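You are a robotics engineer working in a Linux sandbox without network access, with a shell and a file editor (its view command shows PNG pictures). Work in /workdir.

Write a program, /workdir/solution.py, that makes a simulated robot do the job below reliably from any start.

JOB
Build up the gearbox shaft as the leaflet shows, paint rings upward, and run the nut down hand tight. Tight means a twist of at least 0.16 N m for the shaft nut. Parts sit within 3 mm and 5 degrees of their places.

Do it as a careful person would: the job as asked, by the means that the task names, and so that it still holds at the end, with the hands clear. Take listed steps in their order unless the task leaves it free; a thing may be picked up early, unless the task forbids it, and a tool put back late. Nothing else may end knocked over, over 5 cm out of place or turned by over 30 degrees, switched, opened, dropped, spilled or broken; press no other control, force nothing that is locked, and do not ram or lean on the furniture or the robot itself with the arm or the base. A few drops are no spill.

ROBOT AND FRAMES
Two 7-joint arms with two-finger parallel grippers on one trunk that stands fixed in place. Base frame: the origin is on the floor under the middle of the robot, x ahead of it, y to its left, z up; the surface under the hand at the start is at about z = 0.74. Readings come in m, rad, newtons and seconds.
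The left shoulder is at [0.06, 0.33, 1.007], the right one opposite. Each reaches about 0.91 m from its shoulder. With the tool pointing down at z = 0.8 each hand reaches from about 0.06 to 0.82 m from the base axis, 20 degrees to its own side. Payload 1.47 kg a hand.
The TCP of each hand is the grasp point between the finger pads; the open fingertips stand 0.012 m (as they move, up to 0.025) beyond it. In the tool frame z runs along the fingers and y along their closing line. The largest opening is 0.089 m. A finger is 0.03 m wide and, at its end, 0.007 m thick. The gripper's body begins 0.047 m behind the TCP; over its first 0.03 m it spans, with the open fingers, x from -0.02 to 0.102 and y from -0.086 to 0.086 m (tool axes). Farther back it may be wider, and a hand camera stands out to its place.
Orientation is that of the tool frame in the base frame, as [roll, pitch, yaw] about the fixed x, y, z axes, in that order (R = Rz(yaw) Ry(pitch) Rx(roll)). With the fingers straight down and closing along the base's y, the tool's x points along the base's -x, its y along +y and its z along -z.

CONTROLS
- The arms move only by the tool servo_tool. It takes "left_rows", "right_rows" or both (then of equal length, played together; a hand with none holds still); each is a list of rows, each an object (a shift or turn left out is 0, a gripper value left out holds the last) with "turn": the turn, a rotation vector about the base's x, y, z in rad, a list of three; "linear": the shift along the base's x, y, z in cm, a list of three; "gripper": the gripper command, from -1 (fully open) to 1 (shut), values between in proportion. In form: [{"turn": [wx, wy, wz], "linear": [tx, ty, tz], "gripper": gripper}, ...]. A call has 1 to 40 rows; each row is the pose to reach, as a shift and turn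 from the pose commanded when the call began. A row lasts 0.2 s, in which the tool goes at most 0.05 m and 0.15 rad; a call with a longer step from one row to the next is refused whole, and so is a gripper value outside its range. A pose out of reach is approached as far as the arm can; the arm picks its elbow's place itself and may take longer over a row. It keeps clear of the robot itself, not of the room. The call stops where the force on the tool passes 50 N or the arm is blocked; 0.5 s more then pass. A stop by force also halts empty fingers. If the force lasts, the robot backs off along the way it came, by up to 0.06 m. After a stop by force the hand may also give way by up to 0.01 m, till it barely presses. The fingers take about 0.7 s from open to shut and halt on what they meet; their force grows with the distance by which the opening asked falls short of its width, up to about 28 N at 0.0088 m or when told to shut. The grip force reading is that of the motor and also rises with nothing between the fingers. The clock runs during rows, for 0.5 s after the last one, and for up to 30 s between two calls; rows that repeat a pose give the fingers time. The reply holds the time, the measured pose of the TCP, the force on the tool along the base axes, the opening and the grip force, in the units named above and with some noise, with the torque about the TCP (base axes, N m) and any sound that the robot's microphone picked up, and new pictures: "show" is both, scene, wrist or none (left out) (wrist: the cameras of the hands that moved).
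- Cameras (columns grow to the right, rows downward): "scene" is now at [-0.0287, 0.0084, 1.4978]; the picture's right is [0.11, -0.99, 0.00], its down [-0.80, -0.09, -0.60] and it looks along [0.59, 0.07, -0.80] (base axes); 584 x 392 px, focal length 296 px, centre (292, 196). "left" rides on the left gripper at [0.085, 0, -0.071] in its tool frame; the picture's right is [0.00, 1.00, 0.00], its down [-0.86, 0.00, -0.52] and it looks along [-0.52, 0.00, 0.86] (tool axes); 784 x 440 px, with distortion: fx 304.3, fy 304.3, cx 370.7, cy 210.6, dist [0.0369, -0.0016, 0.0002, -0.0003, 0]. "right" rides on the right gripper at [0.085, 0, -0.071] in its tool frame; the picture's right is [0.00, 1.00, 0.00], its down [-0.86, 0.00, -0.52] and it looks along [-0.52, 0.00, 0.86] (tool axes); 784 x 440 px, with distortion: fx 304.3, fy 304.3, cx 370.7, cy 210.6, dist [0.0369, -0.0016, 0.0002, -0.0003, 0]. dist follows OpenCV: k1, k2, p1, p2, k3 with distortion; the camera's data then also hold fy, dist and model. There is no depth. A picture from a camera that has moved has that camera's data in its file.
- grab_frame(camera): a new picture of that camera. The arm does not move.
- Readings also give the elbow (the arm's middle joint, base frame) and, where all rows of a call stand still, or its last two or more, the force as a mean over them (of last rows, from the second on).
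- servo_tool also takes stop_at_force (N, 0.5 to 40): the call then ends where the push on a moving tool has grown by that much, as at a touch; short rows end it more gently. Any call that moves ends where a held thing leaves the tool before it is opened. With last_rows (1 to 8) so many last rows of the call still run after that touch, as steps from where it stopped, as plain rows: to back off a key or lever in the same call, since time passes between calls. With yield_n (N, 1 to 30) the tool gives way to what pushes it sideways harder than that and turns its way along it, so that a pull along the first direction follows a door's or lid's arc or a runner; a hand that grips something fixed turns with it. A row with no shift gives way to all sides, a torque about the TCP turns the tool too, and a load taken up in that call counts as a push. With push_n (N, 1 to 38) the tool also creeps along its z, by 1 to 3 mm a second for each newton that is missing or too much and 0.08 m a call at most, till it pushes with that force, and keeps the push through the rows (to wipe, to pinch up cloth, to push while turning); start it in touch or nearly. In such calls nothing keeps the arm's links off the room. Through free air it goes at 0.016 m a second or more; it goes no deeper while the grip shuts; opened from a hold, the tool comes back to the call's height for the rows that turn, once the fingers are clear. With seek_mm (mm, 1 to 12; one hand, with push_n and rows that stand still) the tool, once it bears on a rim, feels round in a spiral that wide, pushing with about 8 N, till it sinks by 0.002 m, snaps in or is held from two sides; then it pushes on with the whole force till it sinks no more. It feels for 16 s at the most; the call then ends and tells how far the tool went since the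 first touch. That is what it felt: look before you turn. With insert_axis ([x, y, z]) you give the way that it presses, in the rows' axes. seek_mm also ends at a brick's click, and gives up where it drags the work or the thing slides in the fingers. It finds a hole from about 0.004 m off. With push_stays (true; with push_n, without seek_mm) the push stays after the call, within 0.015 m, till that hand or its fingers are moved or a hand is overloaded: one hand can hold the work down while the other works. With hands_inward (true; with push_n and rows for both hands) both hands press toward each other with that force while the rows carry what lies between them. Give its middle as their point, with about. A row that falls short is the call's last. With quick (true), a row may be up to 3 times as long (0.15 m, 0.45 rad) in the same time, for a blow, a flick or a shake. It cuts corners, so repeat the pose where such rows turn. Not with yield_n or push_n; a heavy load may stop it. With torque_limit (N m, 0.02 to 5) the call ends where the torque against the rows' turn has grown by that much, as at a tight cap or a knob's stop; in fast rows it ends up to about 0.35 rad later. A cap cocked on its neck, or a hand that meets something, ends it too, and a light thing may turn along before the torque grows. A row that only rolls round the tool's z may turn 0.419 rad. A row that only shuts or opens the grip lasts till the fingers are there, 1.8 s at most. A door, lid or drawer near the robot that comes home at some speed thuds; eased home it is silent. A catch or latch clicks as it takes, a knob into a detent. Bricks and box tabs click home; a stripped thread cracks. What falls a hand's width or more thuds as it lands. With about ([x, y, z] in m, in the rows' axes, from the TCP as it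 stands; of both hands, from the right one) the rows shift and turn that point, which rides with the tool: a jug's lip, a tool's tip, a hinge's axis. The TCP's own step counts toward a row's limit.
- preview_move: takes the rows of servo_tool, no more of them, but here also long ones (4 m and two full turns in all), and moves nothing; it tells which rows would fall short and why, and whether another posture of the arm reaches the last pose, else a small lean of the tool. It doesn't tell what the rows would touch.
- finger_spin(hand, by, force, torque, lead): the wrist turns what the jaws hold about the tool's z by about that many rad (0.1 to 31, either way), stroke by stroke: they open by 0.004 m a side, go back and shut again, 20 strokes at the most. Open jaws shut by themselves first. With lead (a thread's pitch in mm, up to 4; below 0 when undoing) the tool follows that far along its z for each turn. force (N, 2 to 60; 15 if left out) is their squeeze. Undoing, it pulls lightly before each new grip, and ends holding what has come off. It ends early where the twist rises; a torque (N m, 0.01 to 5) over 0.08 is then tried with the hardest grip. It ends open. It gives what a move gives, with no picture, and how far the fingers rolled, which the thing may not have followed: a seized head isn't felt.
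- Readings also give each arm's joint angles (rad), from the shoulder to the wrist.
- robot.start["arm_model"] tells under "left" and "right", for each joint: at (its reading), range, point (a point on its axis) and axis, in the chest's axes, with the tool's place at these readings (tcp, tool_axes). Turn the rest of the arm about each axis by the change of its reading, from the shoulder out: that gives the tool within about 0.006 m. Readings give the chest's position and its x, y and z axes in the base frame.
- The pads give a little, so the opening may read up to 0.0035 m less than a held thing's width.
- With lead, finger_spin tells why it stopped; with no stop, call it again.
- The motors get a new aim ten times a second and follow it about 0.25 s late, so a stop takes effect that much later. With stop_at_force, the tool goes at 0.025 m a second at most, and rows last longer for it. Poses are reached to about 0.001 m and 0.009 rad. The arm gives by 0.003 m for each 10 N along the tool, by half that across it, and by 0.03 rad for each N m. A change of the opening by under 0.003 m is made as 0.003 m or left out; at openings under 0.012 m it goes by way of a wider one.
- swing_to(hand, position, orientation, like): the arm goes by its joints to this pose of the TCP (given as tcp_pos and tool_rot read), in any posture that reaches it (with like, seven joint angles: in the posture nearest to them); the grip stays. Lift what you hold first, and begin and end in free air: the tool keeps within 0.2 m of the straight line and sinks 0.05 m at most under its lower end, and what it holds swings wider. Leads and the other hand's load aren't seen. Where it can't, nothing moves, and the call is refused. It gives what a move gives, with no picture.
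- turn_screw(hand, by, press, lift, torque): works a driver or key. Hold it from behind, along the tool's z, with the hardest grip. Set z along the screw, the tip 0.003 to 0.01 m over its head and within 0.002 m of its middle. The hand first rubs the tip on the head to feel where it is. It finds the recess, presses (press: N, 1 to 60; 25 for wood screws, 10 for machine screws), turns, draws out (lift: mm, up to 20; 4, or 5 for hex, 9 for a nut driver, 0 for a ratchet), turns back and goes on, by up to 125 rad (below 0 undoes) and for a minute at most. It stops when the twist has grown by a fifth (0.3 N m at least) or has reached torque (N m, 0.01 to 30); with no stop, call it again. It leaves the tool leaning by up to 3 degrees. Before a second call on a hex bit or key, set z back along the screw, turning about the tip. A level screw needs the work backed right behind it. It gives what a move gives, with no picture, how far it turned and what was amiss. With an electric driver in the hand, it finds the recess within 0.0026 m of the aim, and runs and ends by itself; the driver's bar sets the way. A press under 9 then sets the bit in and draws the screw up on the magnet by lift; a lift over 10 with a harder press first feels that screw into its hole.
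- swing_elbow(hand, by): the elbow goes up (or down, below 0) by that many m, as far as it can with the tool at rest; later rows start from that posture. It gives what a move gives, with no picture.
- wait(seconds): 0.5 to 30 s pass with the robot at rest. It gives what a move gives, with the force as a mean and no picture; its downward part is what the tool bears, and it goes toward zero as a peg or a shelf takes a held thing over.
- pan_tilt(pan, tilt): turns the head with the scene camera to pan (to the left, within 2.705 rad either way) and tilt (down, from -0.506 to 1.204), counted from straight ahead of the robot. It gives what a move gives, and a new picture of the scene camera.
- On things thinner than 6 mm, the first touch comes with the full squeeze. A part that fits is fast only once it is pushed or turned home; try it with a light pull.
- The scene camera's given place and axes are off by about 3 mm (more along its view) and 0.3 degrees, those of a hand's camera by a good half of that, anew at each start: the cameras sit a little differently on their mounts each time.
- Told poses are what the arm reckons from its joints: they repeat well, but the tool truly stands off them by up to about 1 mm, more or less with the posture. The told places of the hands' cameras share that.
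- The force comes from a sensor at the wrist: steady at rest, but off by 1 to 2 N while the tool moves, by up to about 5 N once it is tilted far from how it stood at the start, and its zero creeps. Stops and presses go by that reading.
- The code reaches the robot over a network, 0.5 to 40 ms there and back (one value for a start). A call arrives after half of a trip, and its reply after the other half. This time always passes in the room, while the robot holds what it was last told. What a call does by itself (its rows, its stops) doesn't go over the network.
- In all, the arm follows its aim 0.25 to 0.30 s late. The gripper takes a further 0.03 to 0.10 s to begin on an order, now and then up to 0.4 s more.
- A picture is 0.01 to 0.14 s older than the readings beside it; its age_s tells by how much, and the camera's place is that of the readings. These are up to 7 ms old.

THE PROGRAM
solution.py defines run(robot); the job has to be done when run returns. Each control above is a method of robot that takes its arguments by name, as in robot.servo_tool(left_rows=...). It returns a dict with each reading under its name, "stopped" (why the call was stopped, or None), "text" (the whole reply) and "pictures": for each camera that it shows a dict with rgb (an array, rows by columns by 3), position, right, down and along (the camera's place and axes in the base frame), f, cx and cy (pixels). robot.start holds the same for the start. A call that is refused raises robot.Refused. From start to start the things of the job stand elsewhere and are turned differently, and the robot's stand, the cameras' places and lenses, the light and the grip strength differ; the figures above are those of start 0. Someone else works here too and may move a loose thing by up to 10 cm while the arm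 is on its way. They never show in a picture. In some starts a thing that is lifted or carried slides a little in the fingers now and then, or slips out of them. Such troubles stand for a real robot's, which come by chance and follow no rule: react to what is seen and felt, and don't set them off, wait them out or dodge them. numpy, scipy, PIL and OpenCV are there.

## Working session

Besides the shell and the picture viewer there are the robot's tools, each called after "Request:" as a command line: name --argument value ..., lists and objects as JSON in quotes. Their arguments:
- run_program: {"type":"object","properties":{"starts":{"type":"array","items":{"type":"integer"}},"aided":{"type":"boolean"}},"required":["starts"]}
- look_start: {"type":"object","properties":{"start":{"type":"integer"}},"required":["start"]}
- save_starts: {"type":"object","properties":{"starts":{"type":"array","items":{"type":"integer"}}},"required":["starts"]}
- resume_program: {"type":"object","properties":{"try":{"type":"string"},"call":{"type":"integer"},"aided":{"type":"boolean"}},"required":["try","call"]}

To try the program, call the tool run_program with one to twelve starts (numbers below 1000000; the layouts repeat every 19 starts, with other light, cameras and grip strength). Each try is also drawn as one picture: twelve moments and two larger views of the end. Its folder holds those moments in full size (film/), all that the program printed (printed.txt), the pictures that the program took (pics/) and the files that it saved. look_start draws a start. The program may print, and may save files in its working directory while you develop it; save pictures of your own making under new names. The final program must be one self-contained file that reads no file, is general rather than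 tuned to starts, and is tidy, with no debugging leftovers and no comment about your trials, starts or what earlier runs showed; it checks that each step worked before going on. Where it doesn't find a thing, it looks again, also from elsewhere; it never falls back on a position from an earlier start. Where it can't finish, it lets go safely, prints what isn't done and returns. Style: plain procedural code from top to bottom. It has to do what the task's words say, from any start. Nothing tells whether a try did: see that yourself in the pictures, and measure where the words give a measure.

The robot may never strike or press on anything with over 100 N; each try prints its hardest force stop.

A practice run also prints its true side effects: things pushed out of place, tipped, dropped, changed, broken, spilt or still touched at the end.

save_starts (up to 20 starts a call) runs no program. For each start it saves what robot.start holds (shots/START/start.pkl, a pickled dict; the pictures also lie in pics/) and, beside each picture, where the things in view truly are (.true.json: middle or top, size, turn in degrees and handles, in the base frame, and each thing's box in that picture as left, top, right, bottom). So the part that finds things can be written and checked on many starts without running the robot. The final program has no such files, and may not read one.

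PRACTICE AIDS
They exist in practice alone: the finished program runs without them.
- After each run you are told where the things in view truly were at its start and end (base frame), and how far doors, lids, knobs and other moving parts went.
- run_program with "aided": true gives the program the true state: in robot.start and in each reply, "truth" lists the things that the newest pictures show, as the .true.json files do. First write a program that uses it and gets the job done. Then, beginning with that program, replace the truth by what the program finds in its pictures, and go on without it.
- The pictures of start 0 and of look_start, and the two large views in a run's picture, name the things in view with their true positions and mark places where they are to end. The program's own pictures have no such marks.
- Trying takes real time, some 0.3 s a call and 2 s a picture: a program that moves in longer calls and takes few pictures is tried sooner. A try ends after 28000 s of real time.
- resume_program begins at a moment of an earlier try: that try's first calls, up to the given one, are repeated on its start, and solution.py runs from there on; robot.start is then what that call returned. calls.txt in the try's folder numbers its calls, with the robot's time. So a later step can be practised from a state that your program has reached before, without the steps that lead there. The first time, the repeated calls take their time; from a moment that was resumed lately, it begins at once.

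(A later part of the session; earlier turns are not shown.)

```bash
cd /workdir && cat final.sh mk.sh && wc -l src/*.py && cat src/a_head.py src/b_motion.py
```

```text
#!/bin/bash
cd /workdir; cat src/*.py | grep -v -E '^\s+(log|state|spy)\(' > solution.py; python3 -m py_compile solution.py && wc -l solution.py
#!/bin/bash
cd /workdir; cat src/*.py dev/overlay.py "$@" > solution.py; python3 -m py_compile solution.py && wc -l solution.py
  146 src/a_head.py
  298 src/b_motion.py
  258 src/c_vision.py
  283 src/d_find.py
  540 src/e_job.py
 1525 total
"""Builds up the gearbox output shaft and runs its nut down hand tight."""
from itertools import product
from types import SimpleNamespace

import cv2
import numpy as np
from scipy import ndimage
from scipy.optimize import least_squares
from scipy.spatial.transform import Rotation

MM = 0.001
TABLE = 0.74
UP = np.array([0.0, 0.0, 1.0])
HANDS = {"left": 1, "right": -1}
FULL_OPEN = 0.089
CAMERA = np.array([0.085, 0.0, -0.071])
LEAN = 0.75
LEANS = np.linspace(-0.9, LEAN, 12)
BENCH_FRONT = -0.24
SHAFT_TOP = 0.231
OVER_TIP = 0.243
THREAD = 0.214
HIGH = TABLE + 0.30
PARKED = (0.36, 0.75, 1.10, 0.6, 0.0)
REST_HEIGHT = 0.012
HOVER = 0.07
CARRY = 0.046
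PAD = 0.0158
ON_EDGE = 1.53
GEAR_HUB = 0.0053
WOUND = 0.4
PITCH = 2.0
HAND_TIGHT = 0.3
PROBES = [(0, 0), (2, 0), (-2, 0), (0, 2), (0, -2), (4, 0), (-4, 0), (7, 0), (-7, 0)]
ALL_ROUND = np.arange(0.5, 5.8, 0.4)
SURVEY = [(-0.12, 0.36), (0.12, 0.36), (0.12, 0.11), (-0.12, 0.11)]
FARTHER = [(0.0, 0.1), (-0.1, 0.55), (0.15, 0.55), (0.32, 0.35)]

# Each search for a missing part: the camera's distance, the hand's first twist, and the least match worth a closer look.
SEARCHES = [(0.33, 0.5, 0.35), (0.27, 2.1, 0.2), (0.3, 3.7, 0.2)]

# Ranges of redness, yellowness and lightness, as colour_maps() measures them.
COLOURS = {
    "wood": ((-0.12, 0.12), (0.16, 0.55), (3.2, 5.2)),
    "dark": ((-0.08, 0.10), (-0.14, 0.12), (0.0, 4.8)),
    "steel": ((-0.08, 0.06), (-0.08, 0.11), (4.3, 6.0)),
    "metal": ((-0.08, 0.10), (-0.08, 0.10), (0.0, 6.0)),
    "white": ((-0.06, 0.06), (-0.06, 0.10), (5.1, 6.0)),
    "paper": ((-0.12, 0.06), (-0.04, 0.18), (4.8, 6.0)),
    "cream": ((-0.20, -0.04), (0.11, 0.38), (5.1, 6.0)),
    "sallow": ((-0.70, -0.09), (0.15, 1.70), (3.8, 6.0)),
    "copper": ((0.02, 0.30), (0.57, 1.10), (3.7, 5.4)),
    "brass": ((-0.70, -0.12), (0.55, 1.70), (4.0, 5.6)),
    "nut": ((-0.60, -0.20), (0.45, 1.10), (4.2, 6.0)),
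    "yellow": ((-1.10, -0.30), (0.60, 2.00), (5.0, 6.0)),
    "red": ((0.40, 1.40), (-0.05, 0.30), (3.8, 5.2)),
    "green": ((-1.60, -0.45), (0.20, 0.90), (4.5, 5.6)),
    "blue": ((-0.45, 0.02), (-0.90, -0.25), (4.3, 5.5)),
    "plate": ((-0.45, 0.05), (-0.80, -0.15), (3.2, 5.0)),
}


class Trouble(Exception):
    """A step did not work out."""


class Slipped(Trouble):
    """The held part left the fingers."""


class Hopeless(Exception):
    """Trying again will not help."""


def part_kind(name, radius, height, bore, grip, bands, rims, levels=(0.0,), skin="metal", wheel=None):
    """Sizes come in mm. grip is the height of the fingers' lowest point over the part's underside.

    bands are circles (colour, radius, height) and rims are sharp edges (radius, height).
    levels are the heights over the table at which such a part may lie, and skin is its colour all round.
    A gear's wheel gives the heights between which it has its teeth; its first band is its paint ring.
    """
    low, high = wheel or (0, height)
    return SimpleNamespace(name=name, radius=radius * MM, height=height * MM, bore=bore * MM, grip=grip * MM,
                           bands=[(colour, r * MM, z * MM) for colour, r, z in bands], rims=np.array(rims) * MM,
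                           levels=levels, skin=skin, is_gear=bool(wheel),
                           waist=(high + low) / 2 * MM, half=(high - low) / 2 * MM)


def loose(kind, at, axis=UP, trust=100.0):
    """A loose part, with the middle of its underside at that point. A doubted one needs views from several sides."""
    return SimpleNamespace(kind=kind, at=at, axis=axis, angle=0.0, trust=trust, sightings=[], doubted=True)


def middle_of(thing):
    """The middle of the part's widest portion."""
    return thing.at + thing.kind.waist * thing.axis


def lies_flat(thing):
    return thing.axis[2] == 1


def resting_height(kind, upness):
    """How high the part's middle lies over a flat surface when its axis has that upward component."""
    rim = kind.radius * np.sqrt(np.clip(1 - upness ** 2, 0, 1)) + kind.half * abs(upness)
    return np.maximum(rim, np.maximum(kind.waist * upness, (kind.waist - kind.height) * upness))


WASHER = part_kind("thrust washer", 24, 4, 12.8, -3.5,
                   [("copper", 21, 4), ("copper", 16, 4), ("wood", 3, 4)],
                   [(13.1, 4), (23.9, 4)], (REST_HEIGHT, 0.0), skin="copper")
NEEDLES = part_kind("needle bearing", 16, 28, 12.8, 12,
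                    [("cream", 14.4, 28)], [(12.7, 28), (16, 28)], skin="sallow")
RED = part_kind("red gear", 41.5, 28, 16.3, 3,
                [("red", 34.3, 15)], [(16.2, 27.5), (21.8, 28), (36.4, 15)], wheel=(0, 15))
RING = part_kind("synchro ring", 27, 8, 22.3, 1.2,
                 [("brass", 24, 8), ("wood", 10, 0)], [(22.25, 8), (25.3, 8)], skin="sallow")
HUB = part_kind("synchro hub", 26.5, 12, 12.8, 2,
                [("dark", 23, 12), ("dark", 19, 12), ("dark", 15.5, 12)], [(13, 12), (26, 12)])
SLEEVE = part_kind("shift sleeve", 32, 24, 27.1, 2,
                   [("dark", 29.6, 24)], [(27.1, 24), (31.9, 24), (27.1, 0), (31.9, 0)])
YELLOW = part_kind("yellow gear", 36.5, 28, 16.3, 8,
                   [("yellow", 28.3, 23)], [(16.9, 28), (31.25, 23)], wheel=(11, 23))
GREEN = part_kind("green gear", 32, 19, 11.3, 2,
                  [("green", 21, 14)], [(11.2, 19), (16, 19), (23.9, 14)], wheel=(0, 14))
SPACER = part_kind("spacer tube", 15.5, 16, 11.3, 2.5,
                   [("steel", 13.5, 16)], [(11.2, 16), (15.4, 16)])
BLUE = part_kind("blue gear", 29, 19, 11.3, 2,
                 [("blue", 21, 14)], [(11.3, 19), (16.2, 19), (24.1, 14)], wheel=(0, 14))
BEARING = part_kind("ball bearing", 23.5, 14, 10.3, 2,
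                    [("steel", 21.4, 14), ("dark", 16.7, 14), ("steel", 12.2, 14)],
                    [(10.25, 13.5), (13.75, 14), (19.6, 14), (23.3, 14)])
WHITE = part_kind("white gear", 26.5, 19, 10.3, 2,
                  [("white", 20.4, 14), ("steel", 14.5, 19)], [(10.25, 18.5), (22.6, 14)], wheel=(0, 14))
LOCK = part_kind("lock washer", 17, 4, 8.3, -3.5,
                 [("dark", 14.5, 4), ("dark", 11, 4), ("wood", 3, 4)], [(7.3, 4), (17, 4)], (REST_HEIGHT, 0.0))
NUT = part_kind("shaft nut", 13.5, 14, 8.1, 3,
                [("nut", 11, 14)], [(8.1, 14)], skin="sallow")
KINDS = [WASHER, NEEDLES, RED, RING, HUB, SLEEVE, YELLOW, GREEN, SPACER, BLUE, BEARING, WHITE, LOCK, NUT]
SHAFT_FOOT = part_kind("shaft", 36, 19, 0, 0, [("plate", 47, 12), ("dark", 32, 19)], [(36, 19), (36, 8)])

# The leaflet's order: each part, the height at which its close fit begins, and that of its seat, in mm.
STEPS = [(WASHER, 122, 46), (NEEDLES, 122, 50), (RED, 78, 50), (RING, 78, 70), (HUB, 122, 78),
         (SLEEVE, 90, 70), (RING, 94, 90), (NEEDLES, 122, 90), (YELLOW, 118, 90), (WASHER, 122, 118),
         (GREEN, 176, 122), (SPACER, 176, 141), (BLUE, 176, 157), (BEARING, 207, 176), (WHITE, 207, 190),
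         (LOCK, 231, 209), (NUT, 231, 214)]


# ---------------------------------------------------------------- arm geometry
# A pose is (x, y, z, yaw, lean): the TCP, the way the hand faces, and how far
# the fingers lean forward from straight down.

def heading(yaw):
    return np.array([np.cos(yaw), np.sin(yaw), 0.0])


def unit(vector):
    return vector / max(np.linalg.norm(vector), 1e-9)


def circle(count):
    angles = np.arange(count) * 2 * np.pi / count
    return np.column_stack([np.cos(angles), np.sin(angles), np.zeros(count)])


def across(axis):
    """Two directions square to that one and to each other."""
    return np.linalg.svd([axis])[2][1:]


def tool_axes(pose):
    ahead, lean = heading(pose[3]), pose[4]
    z = np.sin(lean) * ahead - np.cos(lean) * UP
    x = -np.cos(lean) * ahead - np.sin(lean) * UP
    return np.column_stack([x, heading(pose[3] + np.pi / 2), z])


def shifted(pose, shift):
    return np.r_[pose[:3] + shift, pose[3:]]


def to_polar(arm, pose):
    """The pose as reach, bearing, height, twist and lean about the shoulder.

    The wrist's end stop lies at twist 0, so twist runs from 0 to a full turn.
    """
    x, y = pose[:2] - arm.shoulder[:2]
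    bearing = np.arctan2(y, x)
    twist = arm.side * (pose[3] - bearing) % (2 * np.pi)
    return np.array([np.hypot(x, y), arm.side * bearing, pose[2], twist, pose[4]])


def from_polar(arm, polar):
    reach, bearing, z, twist, lean = polar
    x, y, _ = arm.shoulder + reach * heading(arm.side * bearing)
    return np.array([x, y, z, arm.side * (bearing + twist), lean])


def yaw_at(arm, point, twist):
    x, y = point[:2] - arm.shoulder[:2]
    return np.arctan2(y, x) + arm.side * twist


def fingertip(width):
    """How far the fingertips stand beyond the TCP; they swing on parallel links."""
    return np.sqrt(0.0547 ** 2 - (width / 2 - 0.0095) ** 2) - 0.0297


def finger_drop(lean, width):
    """How far the fingers' lowest point lies under the TCP."""
    return fingertip(width) * np.cos(lean) + PAD * abs(np.sin(lean))


def forearm(arm, wrist):
    """The forearm's direction, with the elbow up."""
    x, y, z = wrist - arm.shoulder
    span = np.linalg.norm([x, y, z])
    bend = np.arccos(np.clip((0.351 ** 2 + span ** 2 - 0.298 ** 2) / (0.702 * span), -1, 1))
    rise = np.arctan2(z, np.hypot(x, y)) - bend - 0.22
    return np.cos(rise) * heading(np.arctan2(y, x)) + np.sin(rise) * UP


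def wrist_of(arm, pose):
    z = tool_axes(pose)[:, 2]
    flange = pose[:3] - 0.247 * z
    along = forearm(arm, flange)
    return flange - 0.076 * unit(along - (along @ z) * z)


def in_reach(arm, pose):
    return 0.19 < np.linalg.norm(wrist_of(arm, pose) - arm.shoulder) < 0.641


def is_easy(arm, pose):
    """Whether the pose is in reach and keeps off the wrist's end stop."""
    return in_reach(arm, pose) and 0.35 < to_polar(arm, pose)[3] < 5.93


def hand_balls(width):
    """Balls (x, y, z, radius) that fill the gripper, in the tool frame."""
    half, tip = width / 2 / MM, fingertip(width) / MM
    finger = [(x, half + 4, tip - z, 4) for x in (-12, -4, 4, 12) for z in (4, 12, 20, 28, 36)]
    finger += [(x, half + 7, tip - z, 7) for x in (-4, 4) for z in (13, 23, 33)]
    finger += [(x, half + 11, tip - 45, 9) for x in (-7, 7)]
    finger += [(0, half + 26, tip - 58, 11), (0, half + 34, tip - 74, 12)]
    finger += [(4, 28, -72, 28), (4, 22, -110, 32)]
    middle = [(4, 0, -72, 28), (-40, 0, -98, 26), (91, 0, -83, 22), (60, 0, -110, 12)]
    middle += [(0, 0, z, 46) for z in (-150, -185, -220, -255)]
    return np.array(finger + [(x, -y, z, r) for x, y, z, r in finger] + middle) * MM


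def arm_balls(arm, pose, width):
    """Balls that fill gripper, wrist, forearm and the held part."""
    balls = hand_balls(width)
    balls[:, :3] = pose[:3] + balls[:, :3] @ tool_axes(pose).T
    wrist = wrist_of(arm, pose)
    along = forearm(arm, wrist)
    more = [(*(wrist - back * along), 0.07) for back in np.arange(0, 0.3, 0.05)]
    if arm.load:
        middle, axis = arm.hold @ tool_axes(pose).T
        spokes = (arm.load.radius - 0.007) * np.vstack([UP, circle(16)])[:, :2] @ across(axis)
        more += [(*point, 0.01) for point in pose[:3] + middle + (0.008 - arm.load.waist) * axis + spokes]
    return np.vstack([balls, more])


def clearance(balls, posts):
    """The least gap between balls and upright posts (x, y, radius, top)."""
    aside = np.linalg.norm(balls[:, None, :2] - posts[:, :2], axis=2) - posts[:, 2]
    above = balls[:, None, 2] - posts[:, 3]
    return (np.hypot(aside.clip(0), above.clip(0)) - balls[:, None, 3]).min()


def shaft_posts(job):
    """Posts that stand for the shaft and the parts fitted so far."""
    steps = [(0.013, SHAFT_TOP), (0.037, 0.046)]
    steps += [(kind.radius + MM, seat * MM + kind.height) for kind, _, seat in STEPS[:len(STEPS) - len(job.todo)]]
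    return np.array([(*job.shaft[:2], radius, TABLE + top) for radius, top in steps])


def obstacles(job, but=None):
    """Posts that stand for the shaft, its plate with the four bolts, the leaflet, the rests and the loose things."""
    posts = list(shaft_posts(job))
    posts += [(*(job.shaft[:2] + 0.024 * np.array(cell)), 0.014, TABLE + (0.017 if abs(np.prod(cell)) == 4 else 0.012))
              for cell in product(range(-2, 3), repeat=2)]
    posts += [(x, y, 0.017, z) for x, y, z in job.leaflet]
    posts += [(x, y, 0.028, z + 0.004) for x, y, z in job.rests]
    for thing in job.things:
        if thing is not but:
            kind, (x, y, z) = thing.kind, middle_of(thing)
            radius = np.hypot(kind.radius, kind.half * np.hypot(*thing.axis[:2]))
            posts.append((x, y, radius, z + resting_height(kind, -thing.axis[2])))
    return np.array(posts)


def raised(arm, polar, height):
    """The polar pose at that height or over it, drawn in or out till it is in reach."""
    for change in sorted(np.arange(-0.25, 0.15, 0.01), key=abs):
        moved = np.r_[polar[0] + change, polar[1], max(polar[2], height), polar[3:]]
        if in_reach(arm, from_polar(arm, moved)):
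            break
    return moved


def sweep(arm, corners):
    """Poses, one a row, that lead through polar poses."""
    poses = []
    for a, b in zip(corners, corners[1:]):
        reach, bearing, z, twist, lean = b - a
        length = np.linalg.norm([reach, bearing * max(a[0], b[0]), z])
        count = int(np.ceil(max(length / 0.035, np.hypot(bearing + twist, lean) / 0.13) - 1e-3))
        poses += [from_polar(arm, a + (b - a) * (k + 1) / count) for k in range(count)]
    return poses or [from_polar(arm, corners[-1])]


def routes(arm, goal):
    """Ways to goal, the lowest first."""
    a, b = to_polar(arm, arm.pose), to_polar(arm, goal)
    ways, lean = [], a[4] if arm.load else 0.0
    if abs(a[3] - b[3]) < 2.5 or arm.load:
        ways += [[raised(arm, a, z), raised(arm, b, z)] for z in sorted((0, TABLE + 0.13, b[2], HIGH))]
    ways.append([raised(arm, a, HIGH), np.r_[PARKED[:3], a[3], lean], np.r_[PARKED[:3], b[3], lean],
                 raised(arm, b, HIGH)])
    return [sweep(arm, [a] + way + [b]) for way in ways]


# ---------------------------------------------------------------- moving

def reading(job, arm, name):
    return np.array(job.reply[f"{arm.name}_{name}"], float)


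def opening(job, arm):
    return float(job.reply[f"{arm.name}_grip_width"])


def measured_axes(job, arm):
    return Rotation.from_euler("xyz", reading(job, arm, "tool_rot")).as_matrix()


def take_stock(job, arm):
    """Take the measured pose for the commanded one."""
    arm.axes = measured_axes(job, arm)
    yaw = np.arctan2(-arm.axes[0, 1], arm.axes[1, 1])
    lean = np.arctan2(arm.axes[:, 2] @ heading(yaw), -arm.axes[2, 2])
    arm.pose = np.r_[reading(job, arm, "tcp_pos"), yaw, lean]


def rows_for(arm, poses):
    rows, last = [], np.zeros(3)
    for pose in poses:
        turn = Rotation.from_matrix(tool_axes(pose) @ arm.axes.T).as_rotvec()
        last = min((turn, turn - 2 * np.pi * unit(turn)), key=lambda t: np.linalg.norm(t - last))
        rows.append({"linear": (100 * (pose[:3] - arm.pose[:3])).tolist(), "turn": last.tolist()})
    return rows


def can_follow(job, arm, poses):
    picks = np.unique(np.linspace(0, len(poses) - 1, 40).round().astype(int))
    try:
        reply = job.robot.preview_move(**{f"{arm.name}_rows": rows_for(arm, [poses[k] for k in picks])})
    except job.robot.Refused:
        return False
    return "fall short" not in reply["text"]


def follow(job, arm, poses, width=None, **options):
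    """Play the poses as rows. Returns why the arm was stopped, or None."""
    while poses:
        rows = rows_for(arm, poses[:40])
        rows = rows[:next((k for k, row in enumerate(rows) if np.linalg.norm(row["turn"]) > 2.0), 40)]
        if width is not None:
            rows[0]["gripper"] = float(np.clip(1 - 2 * width / FULL_OPEN, -1, 1))
        job.reply = job.robot.servo_tool(**{f"{arm.name}_rows": rows}, **options)
        start, end, poses = arm.pose, poses[len(rows) - 1], poses[len(rows):]
        arm.pose, arm.axes = end, tool_axes(end)
        stopped, tcp = job.reply["stopped"], reading(job, arm, "tcp_pos")
        if stopped and "row's line" in stopped and np.allclose(start[3:], end[3:]):
            way = unit(end[:3] - start[:3])
            arm.pose = shifted(start, way * ((tcp - start[:3]) @ way))
            return stopped
        if stopped or np.linalg.norm(tcp - end[:3]) > 0.004:
            log("SHORT", (tcp - end[:3]) / MM, to_polar(arm, start), to_polar(arm, end), reading(job, arm, "joint angles"), _notes(job.reply)) if not stopped else 0
            take_stock(job, arm)
            return stopped or "the arm fell short"
    return None


def slide(job, arm, goal, step=0.02, rest=0, **options):
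    """Move in a straight line, at most step a row, and stay for rest rows.

    Empty fingers that leave a part which they pressed on may be stopped as if they had lost it; they go on.
    """
    for _ in range(3):
        change = goal - arm.pose
        change[3] = (change[3] + np.pi) % (2 * np.pi) - np.pi
        count = int(max(np.linalg.norm(change[:3]) / step, np.linalg.norm(change[3:]) / 0.12)) + 1
        stopped = follow(job, arm, [arm.pose + change * min(k + 1, count) / count for k in range(count + rest)], **options)
        if arm.load or "left the tool" not in (stopped or ""):
            break
    return stopped


def travel(job, arm, goal, width=None, onward=(), ways=()):
    """Go to goal, with the other arm out of the way, if the poses onward can be followed from there."""
    for other in job.arms:
        if other is not arm or (winding(job, arm) > 1.0 and not arm.load):
            park(job, other)
    return take_way(job, arm, [*ways, *routes(arm, goal)], width, onward)


def take_way(job, arm, ways, width=None, onward=()):
    """Follow the first of those ways that is in reach and touches nothing. Returns whether there is one."""
    posts, widest = obstacles(job), max(width or 0.0, opening(job, arm))
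    margin = min(0.012, *(clearance(arm_balls(arm, pose, widest), posts) - 0.002 for pose in (arm.pose, ways[0][-1])))
    for poses in ways:
        if (all(in_reach(arm, pose) and clearance(arm_balls(arm, pose, widest), posts) > margin for pose in poses)
                and can_follow(job, arm, poses + list(onward))):
            stopped = follow(job, arm, poses + poses[-1:], width)
            if arm.load:
                check_hold(job, arm)
            if stopped:
                slide(job, arm, shifted(arm.pose, 0.04 * UP), stop_at_force=10)
                raise Trouble(stopped)
            return True
    return False


def winding(job, arm):
    """How far the upper arm has rolled out of its usual posture."""
    return abs(reading(job, arm, "joint angles")[2])


def park(job, arm):
    """Take the arm to its side and unwind its shoulder there: its readings agree best within one posture."""
    goal = from_polar(arm, np.r_[PARKED[:3], to_polar(arm, arm.pose)[3], 0])
    if np.linalg.norm(goal[:3] - arm.pose[:3]) > 0.01 and not take_way(job, arm, routes(arm, goal)):
        raise Trouble(f"the {arm.name} arm finds no way back to its side")
    if winding(job, arm) > WOUND and not arm.load:
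        log("  unwind", arm.name, reading(job, arm, "joint angles"))
        like = [-PARKED[1], -0.2, 0.0, 2.0, 0.0, 1.4, float(reading(job, arm, "joint angles")[6])]
        job.reply = job.robot.swing_to(hand=arm.name, position=reading(job, arm, "tcp_pos").tolist(),
                                       orientation=reading(job, arm, "tool_rot").tolist(), like=like)
        take_stock(job, arm)
        log("  unwound", reading(job, arm, "joint angles"))
```

```bash
cd /workdir && cat src/e_job.py
```

```text
# ---------------------------------------------------------------- gripping

def finger_corner(lean, width):
    """How far the fingers' lowest corner lies ahead of the TCP."""
    return fingertip(width) * np.sin(lean) - PAD * np.cos(lean)


def lean_for(kind):
    """The nut is held from straight above; for the rest the hand leans, to pass beside the shaft."""
    return 0.0 if kind is NUT else LEAN


def grip_pose(kind, at, yaw):
    """The pose that holds a part of that kind, for fitting, with the middle of its underside at that point."""
    width, lean = 2 * kind.radius, lean_for(kind)
    ahead = max(finger_corner(lean, width), 0.002) if lean else 0.0
    return np.r_[at - ahead * heading(yaw) + (kind.grip + finger_drop(lean, width)) * UP, yaw, lean]


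def open_width(kind):
    return min(2 * kind.radius + 0.014, FULL_OPEN)


def set_grip(job, arm, width):
    follow(job, arm, [arm.pose] * 4, width)


def axis_in_hand(thing, axes):
    """The thing's axis in a tool frame with those axes. Any part but a gear may have either face on top."""
    axis = thing.axis @ axes
    return axis if thing.kind.is_gear or axis[2] < 0 else -axis


def grasp(job, arm, thing):
    """Shut the fingers on the thing; if they don't meet its width, open them again. Returns whether they hold it."""
    kind, axes = thing.kind, tool_axes(arm.pose)
    axis = axis_in_hand(thing, axes)
    set_grip(job, arm, 0.0)
    state(job, arm, "gripped")
    tcp = np.r_[arm.pose[:2], reading(job, arm, "tcp_pos")[2]]
    arm.span = kind.height if abs(axis[1]) > 0.7 else 2 * kind.radius
    if -0.0037 < opening(job, arm) - arm.span < (0.0015 if lies_flat(thing) and kind is not NUT else 0.005):
        arm.load, arm.hold = kind, np.array([(middle_of(thing) - tcp) @ axes, axis])
    else:
        set_grip(job, arm, open_width(kind))
    return bool(arm.load)


def note_release(job, arm):
    """Note that the held part has left the fingers, and where."""
    job.last_seen = np.r_[held_at(job, arm)[:2], TABLE]
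    job.on_shaft, arm.load = np.linalg.norm(job.last_seen - job.shaft) < arm.load.bore, None


def check_hold(job, arm):
    kind = arm.load
    if "left the tool" in (job.reply["stopped"] or "") or opening(job, arm) < arm.span / 2:
        log("SLIP", kind.name, (held_at(job, arm) - job.shaft) / MM, job.reply["clock"], job.reply["text"][-60:].split("\n")[-1])
        note_release(job, arm)
        raise Slipped(f"the {kind.name} slipped out of the fingers")


def held_at(job, arm):
    """Where the held part's lowest point is, under its middle, by the arm's readings."""
    middle, axis = arm.hold @ tool_axes(arm.pose).T
    return reading(job, arm, "tcp_pos") + middle - resting_height(arm.load, axis[2].round(2)) * UP


def can_work_at(arm, pose):
    return is_easy(arm, pose) and is_easy(arm, shifted(pose, HOVER * UP))


def grips(job, thing):
    """The ways (arm, pose) to take the thing as it is held for fitting, the best first."""
    kind, posts, rated = thing.kind, obstacles(job, thing), []
    yaws = thing.angle + np.arange(0.5, 6) * np.pi / 3 if kind is NUT else np.arange(36) * np.pi / 18
    for arm, yaw in product(fitting_arms(job, kind), yaws):
        pose = grip_pose(kind, thing.at, yaw)
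        if lies_flat(thing) and can_work_at(arm, pose):
            room = clearance(empty_hand(arm, pose, kind), posts)
            reach, _, _, twist, _ = to_polar(arm, pose)
            if room > 0.003:
                rated.append((abs(twist - (np.pi if kind is NUT else 0.7)) + 6 * reach - 250 * min(room, 0.012), arm, pose))
    return [(arm, pose) for _, arm, pose in sorted(rated, key=lambda way: way[0])]


def empty_hand(arm, pose, kind):
    """Balls that fill the arm when its hand is open for such a part."""
    return arm_balls(SimpleNamespace(shoulder=arm.shoulder, load=None), pose, open_width(kind))


def laying(axis):
    """The lean for laying down a part with that axis in the tool frame, and how far from upright that leaves it.

    One that the hand can't bring nearly upright is stood on its edge, or else laid on its face.
    """
    if abs(axis[1]) > 0.7:
        return 0.0, ON_EDGE
    upright = np.arctan2(-axis[0], -axis[2])
    for tilt, leeway in ((0.0, 0.5), (ON_EDGE, 0.08), (np.pi, np.pi)):
        lean = np.clip(upright - np.sign(upright) * tilt, LEANS[0], LEANS[-1])
        if abs(abs(upright - lean) - tilt) < leeway:
            return lean, abs(upright - lean)


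def turning_holds(thing, yaw):
    """Poses with that yaw that hold the thing, rated by their bite and by how nearly upright they can lay it."""
    kind, middle = thing.kind, middle_of(thing)
    for lean in LEANS:
        axes = tool_axes([0, 0, 0, yaw, lean])
        axis = axis_in_hand(thing, axes)
        last_lean, tilt = laying(axis)
        heights = ((lean, middle[2] - TABLE - MM), (last_lean, resting_height(kind, np.cos(tilt)) + MM))
        line, askew = np.linspace(-1, 1, 9) * kind.half, min(abs(axis[1]), np.hypot(axis[0], axis[2]))
        for aside, shy in product((0.0, -0.005, 0.005, -0.01, 0.01), (0.0, 0.003, 0.006, 0.01)) if askew < 0.33 else ():
            depth = min(0.012, *((z + aside * np.sin(a) - PAD * abs(np.sin(a))) / np.cos(a) for a, z in heights)) - shy
            bite = np.minimum(depth - line * axis[2], PAD - abs(aside + line * axis[0])).clip(0, 0.006)
            if bite.max() > 0.002:
                tcp = middle - axes @ [aside, 0, fingertip(2 * kind.radius) - depth]
                yield 200 * (bite.max() + bite.mean()) - 4 * tilt - 7 * askew, np.r_[tcp, yaw, lean]


def turning_grips(job, thing):
    """The ways (arm, pose) to take the thing so as to lay it down anew, the best first."""
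    yaws = np.arctan2(thing.axis[1], thing.axis[0]) + np.arange(24) * np.pi / 12
    holds = [hold for yaw in yaws for hold in turning_holds(thing, yaw)]
    rated = []
    for arm, (merit, pose) in product(job.arms, holds):
        reach, _, _, twist, lean = to_polar(arm, pose)
        rated.append((2 * reach + abs(lean) - 0.8 * lean * np.cos(twist) - merit, arm, pose))
    posts, ways = obstacles(job, thing), {}
    for _, arm, pose in sorted(rated, key=lambda way: way[0]):
        if len(ways) < 15 and (arm.name, *pose[3:]) not in ways and can_work_at(arm, pose):
            balls = empty_hand(arm, pose, thing.kind)
            if (balls[:, 2] - balls[:, 3]).min() > TABLE + MM and clearance(balls, posts) > MM:
                ways[(arm.name, *pose[3:])] = arm, pose
    return list(ways.values())


def pick(job, thing, ways):
    """Take the thing in the first of those ways that the arm can follow. Returns that arm, or None."""
    kind = thing.kind
    for arm, pose in ways[:15]:
        if travel(job, arm, shifted(pose, HOVER * UP), open_width(kind), onward=[pose]):
            break
    else:
        return None
    log("hover", arm.name, to_polar(arm, pose), (pose[:3] - job.shaft) / MM)
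    if not thing.doubted:
        thing.doubted = True
        seen = examine(look(job, arm), kind, thing.at)
        log("  seen", (seen.at - thing.at)[:2] / MM, round(float(seen.trust), 2))
        if seen.trust < 0.15 or np.linalg.norm(seen.at - thing.at) > 0.003:
            raise Trouble(f"the {kind.name} may have moved")
    if (slide(job, arm, shifted(pose, 0.035 * UP), stop_at_force=8)
            or slide(job, arm, pose, 0.003, rest=1, stop_at_force=5)):
        height = reading(job, arm, "tcp_pos")[2] - pose[2]
        log("TOUCH", height / MM)
        slide(job, arm, shifted(pose, (HOVER if height > 0.003 else height + 0.001) * UP))
        if height > 0.003:
            raise Trouble(f"something is in the way at the {kind.name}")
    if not grasp(job, arm, thing):
        slide(job, arm, shifted(pose, HOVER * UP))
        raise Trouble(f"the fingers missed the {kind.name}")
    forget(job, thing)
    if lies_flat(thing) and thing.at[2] > TABLE + 0.01:
        job.rests.append(thing.at)
    follow(job, arm, [shifted(arm.pose, part * CARRY * UP) for part in (0.08, 0.2, 0.4, 0.7, 1)])
    check_hold(job, arm)
    return arm


def lower(job, arm, height, step, force):
    """Lower the held part's underside to that height over the table. Returns the height that it got to."""
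    z = reading(job, arm, "tcp_pos")[2] + TABLE + height - held_at(job, arm)[2]
    slide(job, arm, np.r_[arm.pose[:2], z, arm.pose[3:]], step, stop_at_force=force)
    check_hold(job, arm)
    state(job, arm, f"lower {height / MM:.0f}: {(held_at(job, arm)[2] - TABLE) / MM:.1f}")
    return held_at(job, arm)[2] - TABLE


def let_go(job, arm, kind):
    slide(job, arm, np.r_[arm.pose[:2], reading(job, arm, "tcp_pos")[2], arm.pose[3:]], rest=3, width=open_width(kind))
    if arm.load:
        note_release(job, arm)


def is_handy(job, thing):
    """Whether there are several ways to take the thing for fitting, or else to turn it a quarter nearer to upright."""
    if lies_flat(thing):
        return len(grips(job, thing)) > 2
    tilts = [laying(axis_in_hand(thing, tool_axes(pose)))[1] for _, pose in turning_grips(job, thing)]
    return sum(tilt < np.arccos(thing.axis[2]) - 1.3 for tilt in tilts) > 2


def resting_places(job, arm):
    """Poses that lay the held part on a free spot from which it is easy to take, each with the part as it will lie."""
    kind, posts, (lean, tilt) = arm.load, obstacles(job), laying(arm.hold[1])
    spots = [job.shaft + [x, y, 0] for x in np.arange(-0.16, 0.13, 0.04) for y in np.arange(-0.48, 0.49, 0.04)]
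    twists = sorted(ALL_ROUND[:-1], key=lambda twist: 0.2 * abs(twist - to_polar(arm, arm.pose)[3]) - lean * np.cos(twist))
    for spot, twist in product(sorted(spots, key=lambda spot: np.linalg.norm(spot - arm.pose[:3])), twists[:5]):
        pose = np.r_[spot, yaw_at(arm, spot, twist), lean]
        pose = shifted(pose, resting_height(kind, np.cos(tilt)) * UP - tool_axes(pose) @ arm.hold[0])
        if (clearance(np.array([[*spot, kind.radius]]), posts) > 0.025 and can_work_at(arm, pose)
                and clearance(empty_hand(arm, pose, kind), posts) > 0.006):
            axis = tool_axes(pose) @ arm.hold[1]
            axis = unit(axis * (UP if abs(axis[2]) > 0.3 else 1 - UP))
            thing = loose(kind, spot + resting_height(kind, axis[2]) * UP - kind.waist * axis, axis, 0.0)
            if is_handy(job, thing):
                yield pose, thing


def put_down(job, arm):
    for pose, thing in resting_places(job, arm):
        if travel(job, arm, shifted(pose, CARRY * UP), onward=[pose]):
            log("put", to_polar(arm, pose), (thing.at - job.shaft) / MM, thing.axis)
            lower(job, arm, 0.012, 0.005, 8)
            lower(job, arm, -0.005, 0.002, 4)
            let_go(job, arm, thing.kind)
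            job.things.append(thing)
            slide(job, arm, shifted(pose, HOVER * UP))
            return
    raise Trouble(f"there is no room to lay the {arm.load.name} down")


def fetch(job, thing):
    """Lift the thing in the grip that it is fitted with. Returns the arm.

    Where it lies askew or hemmed in, it or a neighbour is laid down anew instead.
    """
    arm = pick(job, thing, grips(job, thing))
    if arm:
        return arm
    for other in sorted(job.things, key=lambda other: (other is not thing, gap(thing, other))):
        if other is thing or (gap(thing, other) < 0.03 and inspect(job, other)):
            arm = pick(job, other, turning_grips(job, other))
            if arm:
                put_down(job, arm)
                raise Trouble(f"the {other.kind.name} had to be laid down anew")
    forget(job, thing)
    job.passed_over.append(middle_of(thing))
    raise Trouble(f"what looks like the {thing.kind.name} is out of reach")


# ---------------------------------------------------------------- fitting

def over_shaft(job, arm, kind):
    """The poses that hold such a part just over the shaft's tip, the nearest first."""
    twists = (np.pi,) if kind is NUT else (0.5, 0.9, 5.7, 5.3)
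    poses = [grip_pose(kind, job.shaft + OVER_TIP * UP, yaw_at(arm, job.shaft, twist))
             for twist in sorted(twists, key=lambda twist: abs(twist - to_polar(arm, arm.pose)[3]) > 2.6)]
    return [pose for pose in poses if is_easy(arm, pose)]


def fitting_arms(job, kind):
    return [arm for arm in job.arms if over_shaft(job, arm, kind)]


def exposure(arm, poses, posts):
    """How much of the way the held part spends high up or over other things."""
    points = np.array(poses)[:, :3]
    aside = np.linalg.norm(points[:, None, :2] - posts[:, :2], axis=2) - posts[:, 2] - arm.load.radius
    return np.sum(3 * (points[:, 2] - TABLE - 0.03) + (0.5 - aside.min(1) / 0.02).clip(0, 1))


def low_routes(job, arm, goal):
    """Ways to goal that keep low over the table and rise only beside the shaft, the safest first."""
    start, end = to_polar(arm, arm.pose), to_polar(arm, goal)
    low, ways = shifted(goal, (CARRY - OVER_TIP) * UP), []
    for shift in np.vstack([distance * circle(12) for distance in (0.09, 0.115, 0.15, 0.2)]):
        foot = shifted(low, shift)
        aside = unit(np.cross(UP, (foot - arm.pose)[:3]))
        riser = np.r_[to_polar(arm, foot)[:3], end[3:]]
        for bend in (0, 0.04, -0.04, 0.08, -0.08, 0.15, -0.15):
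            bow = np.r_[to_polar(arm, shifted((arm.pose + foot) / 2, bend * aside))[:3], (start + end)[3:] / 2]
            ways.append(sweep(arm, [start, bow, riser, np.r_[riser[:2], end[2:]], end]))
    posts = obstacles(job)
    return sorted(ways, key=lambda poses: exposure(arm, poses, posts))


def go_to_shaft(job, arm, kind):
    for goal in over_shaft(job, arm, kind):
        if travel(job, arm, goal, ways=low_routes(job, arm, goal) if arm.load else ()):
            return
    raise Trouble("there is no way to the shaft")


def feel(job, arm, middle, way, play):
    """Move the held part sideways till its bore touches the shaft. Returns how far from middle that is."""
    start = (arm.pose - middle)[:3] @ way
    near = max(start, play - 0.002)
    steps = np.r_[np.arange(near, start, -0.004)[::-1], np.arange(near, play + 0.007, 0.0006)]
    touched = follow(job, arm, [shifted(middle, step * way) for step in steps], stop_at_force=2.5)
    check_hold(job, arm)
    if not touched:
        raise Trouble(f"the shaft is not inside the {arm.load.name}")
    return (reading(job, arm, "tcp_pos") - middle[:3]) @ way


def centre(job, arm):
    """Centre the held part round the thread by touch, and learn from that where the shaft is."""
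    play, sound = arm.load.bore - 0.0076, True
    for way in (heading(arm.pose[3]), heading(arm.pose[3] + np.pi / 2)):
        middle = arm.pose
        ahead = feel(job, arm, middle, way, play)
        behind = feel(job, arm, middle, -way, 2 * play - ahead)
        sound = sound and abs((ahead + behind) / 2 - play) < 0.001
        log("  centre", round((ahead - behind) / 2 / MM, 2), "play", round(((ahead + behind) / 2 - play) / MM, 2))
        slide(job, arm, shifted(middle, (ahead - behind) / 2 * way), 0.006)
    log("  felt shaft", arm.name, (held_at(job, arm) - job.shaft)[:2] / MM)
    if sound:
        job.felt.append(held_at(job, arm)[:2])
        job.shaft[:2] = np.median(job.felt, axis=0)


def slip_over_tip(job, arm):
    """Lower the held part over the shaft's tip; where it lands on the tip, try a little to each side."""
    over = arm.pose
    for ahead, aside in PROBES:
        slide(job, arm, shifted(over, MM * (ahead * heading(over[3]) + aside * heading(over[3] + np.pi / 2))))
        if lower(job, arm, THREAD, 0.002, 4) < SHAFT_TOP - 0.005:
            return
        slide(job, arm, shifted(arm.pose, 0.008 * UP))
    raise Trouble(f"the {arm.load.name} does not go over the shaft's tip")


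def lead_down(job, arm, gate, seat):
    """Lead the held part from the thread down to its seat. Returns whether it was felt to land there."""
    kind = arm.load
    if kind is not LOCK:
        centre(job, arm)
    if gate < THREAD - 0.01:
        lower(job, arm, gate + 0.004, 0.005, 5)
    if kind is BEARING:
        lower(job, arm, gate - 0.008, 0.0015, 10)
        return False
    for force in (5, 8, 10):
        height = lower(job, arm, seat - 0.005, 0.002, force)
        if height < seat + 0.007:
            break
    spy(job, arm, "down")
    return abs(height - seat) < 0.0015


def on_top(job, kind, yaw, lean, width):
    """The pose in which the fingers, astride the shaft, would touch such a part if it lay at table height."""
    ahead = max(finger_corner(lean, width), 0.0) * heading(yaw)
    return np.r_[job.shaft - ahead + (kind.height + finger_drop(lean, width)) * UP, yaw, lean]


def touch_top(job, arm, kind, seat):
    """Press lightly on the part that was just let go. Returns its underside's height."""
    width = 2 * kind.bore + 0.003
    base = on_top(job, kind, arm.pose[3], lean_for(kind), width)
    height = arm.pose[2] - grip_pose(kind, job.shaft, 0)[2]
    slide(job, arm, shifted(base, (height + 0.006) * UP), 0.008, width=open_width(kind))
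    set_grip(job, arm, width)
    for step, force in ((0.002, 5), (0.001, 15)):
        slide(job, arm, shifted(base, (seat - 0.006) * UP), step, rest=1, stop_at_force=force)
        height = reading(job, arm, "tcp_pos")[2] - base[2]
        state(job, arm, f"PRESS {height / MM:.1f}")
        if height < seat + 0.0012:
            break
    slide(job, arm, shifted(base, (height + 0.005) * UP), 0.005)
    set_grip(job, arm, open_width(kind))
    return height


def press_bearing_home(job, seat):
    """Push the bearing down its tight seat from straight above. Returns its underside's height."""
    width = 0.03
    for arm in nearest_first(job, job.shaft):
        base = on_top(job, BEARING, yaw_at(arm, job.shaft, 0.9), 0.0, width)
        over = shifted(base, (OVER_TIP - BEARING.height) * UP)
        if travel(job, arm, over, width):
            break
    else:
        raise Hopeless("no hand gets over the shaft")
    for turn in (0, 1.2, 0, 1.2):
        over[3] = base[3] + arm.side * turn
        slide(job, arm, over)
        slide(job, arm, np.r_[base[:3] + (seat - 0.006) * UP, over[3:]], 0.002, rest=1, stop_at_force=5)
        height = reading(job, arm, "tcp_pos")[2] - base[2]
        for force in (18, 28, 38, 38) if height > seat - 0.004 else ():
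            job.reply = job.robot.servo_tool(**{f"{arm.name}_rows": [{}] * 15}, push_n=force, yield_n=1.5)
            take_stock(job, arm)
            sunk, height = height - (arm.pose[2] - base[2]), arm.pose[2] - base[2]
            state(job, arm, f"PRESS {force} {height / MM:.1f}")
            if height < seat + 0.002 and sunk < 0.0005:
                break
        slide(job, arm, np.r_[arm.pose[:2], over[2], arm.pose[3:]], 0.008)
        if height < seat + 0.002:
            break
    return height


def take_up_again(job, arm, kind, height):
    """Grip a part that hangs on the shaft at that height."""
    at = job.shaft + height * UP
    slide(job, arm, grip_pose(kind, at, arm.pose[3]), 0.003, stop_at_force=5)
    if not grasp(job, arm, loose(kind, at)):
        raise Trouble(f"the fingers missed the {kind.name} on the shaft")


def back_off(job, arm):
    """Leave the shaft: a leaning, empty hand draws back, any other goes up over the tip."""
    if arm.load:
        lower(job, arm, OVER_TIP, 0.005, 20)
    elif arm.pose[4] < LEAN / 2:
        slide(job, arm, shifted(arm.pose, 0.03 * UP), 0.008)
    else:
        slide(job, arm, shifted(arm.pose, 0.012 * UP), 0.006)
        slide(job, arm, shifted(arm.pose, 0.03 * UP - 0.09 * heading(arm.pose[3])), 0.025)


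def seat_part(job, arm, kind, gate, seat):
    """Bring a part that is held over the shaft, or hangs on it, toward its seat. Returns the height at which it lies."""
    height, lowest = OVER_TIP if arm.load else touch_top(job, arm, kind, seat), 0.0
    for _ in range(3):
        if height < (gate - 0.002 if kind is BEARING else seat + 0.002):
            break
        try:
            if arm.load:
                slip_over_tip(job, arm)
            else:
                take_up_again(job, arm, kind, height)
                lower(job, arm, THREAD, 0.005, 20)
            landed, lowest = lead_down(job, arm, gate, seat), seat
        except Slipped as trouble:
            print(trouble)
            landed = False
        let_go(job, arm, kind)
        if kind is BEARING:
            return gate
        height = seat if landed else max(lowest, touch_top(job, arm, kind, seat))
    return height


def spin(job, arm, by):
    """Turn the nut with the fingers. Returns whether it has come tight."""
    job.reply = job.robot.finger_spin(hand=arm.name, by=by, force=15, torque=HAND_TIGHT, lead=float(np.sign(by)) * PITCH)
    take_stock(job, arm)
    state(job, arm, f"spin {(arm.pose[2] - grip_pose(NUT, job.shaft, 0)[2]) / MM:.1f}")
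    if arm.load:
        note_release(job, arm)
    return "torque asked for" in (job.reply["stopped"] or "")


def run_nut_down(job, arm, seat):
    """Set the nut on the thread and spin it till it stays tight. Returns the height at which it sits."""
    if arm.load:
        slip_over_tip(job, arm)
    else:
        height = touch_top(job, arm, NUT, seat)
        if height < seat - 0.0025:
            return height
        take_up_again(job, arm, NUT, height)
    spy(job, arm, "down")
    for _ in range(6):
        if spin(job, arm, 25) and spin(job, arm, 1):
            return touch_top(job, arm, NUT, seat)
    raise Hopeless("the shaft nut does not come tight")


def fit(job, arm, kind, gate, seat):
    """Bring the part to its seat and make sure that it is there. An empty hand feels whether it fell over the shaft."""
    go_to_shaft(job, arm, kind)
    spy(job, arm, "over")
    try:
        height = run_nut_down(job, arm, seat) if kind is NUT else seat_part(job, arm, kind, gate, seat)
    finally:
        back_off(job, arm)
    if kind is BEARING:
        height = press_bearing_home(job, seat)
    if height < seat - 0.0025:
        job.on_shaft = False
        raise Trouble(f"the {kind.name} is not on the shaft")
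    if height > seat + 0.0025:
        raise Hopeless(f"the {kind.name} does not go down to its seat")


# ---------------------------------------------------------------- the job

def do_step(job, kind, gate, seat):
    """Fit the next part, wherever it gets to on the way."""
    searches, job.on_shaft = list(SEARCHES), False
    for _ in range(25):
        try:
            for arm in job.arms:
                if arm.load:
                    put_down(job, arm)
                if winding(job, arm) > WOUND:
                    park(job, arm)
            if not job.on_shaft:
                thing = locate(job, kind) or search(job, kind, *searches[0])
                if thing:
                    return fit(job, fetch(job, thing), kind, gate, seat)
                searches.pop(0)
            return fit(job, fitting_arms(job, kind)[0], kind, gate, seat)
        except (Trouble, job.robot.Refused) as trouble:
            print(trouble)
        if not searches:
            raise Hopeless(f"the {kind.name} is nowhere within reach")
    raise Hopeless(f"the {kind.name} could not be fitted")


def withdraw(job, arm):
    """Lay down what the hand holds and take it clear of the work."""
    for _ in range(3):
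        try:
            if arm.load:
                put_down(job, arm)
            return park(job, arm)
        except (Trouble, job.robot.Refused) as trouble:
            print(trouble)


def run(robot):
    arms = [SimpleNamespace(name=name, side=side, shoulder=np.array([0.06, 0.33 * side, 1.007]), load=None)
            for name, side in HANDS.items()]
    job = SimpleNamespace(robot=robot, reply=robot.start, arms=arms, mounts={name: np.zeros(6) for name in HANDS},
                          todo=[kind for kind, _, _ in STEPS], things=[], rests=[], felt=[], passed_over=[])
    for arm in arms:
        take_stock(job, arm)
        follow(job, arm, sweep(arm, [to_polar(arm, arm.pose), np.array(PARKED)]))
        park(job, arm)
    try:
        find_fixtures(job)
        job.last_seen = job.shaft
        survey(job)
        for kind, gate, seat in STEPS:
            do_step(job, kind, gate * MM, seat * MM)
            job.todo.pop(0)
        print("the shaft is built up and its nut is tight")
    except (Trouble, Hopeless, robot.Refused) as trouble:
        print(f"{trouble}; not fitted: " + ", ".join(kind.name for kind in job.todo))
    for arm in arms:
        withdraw(job, arm)
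```

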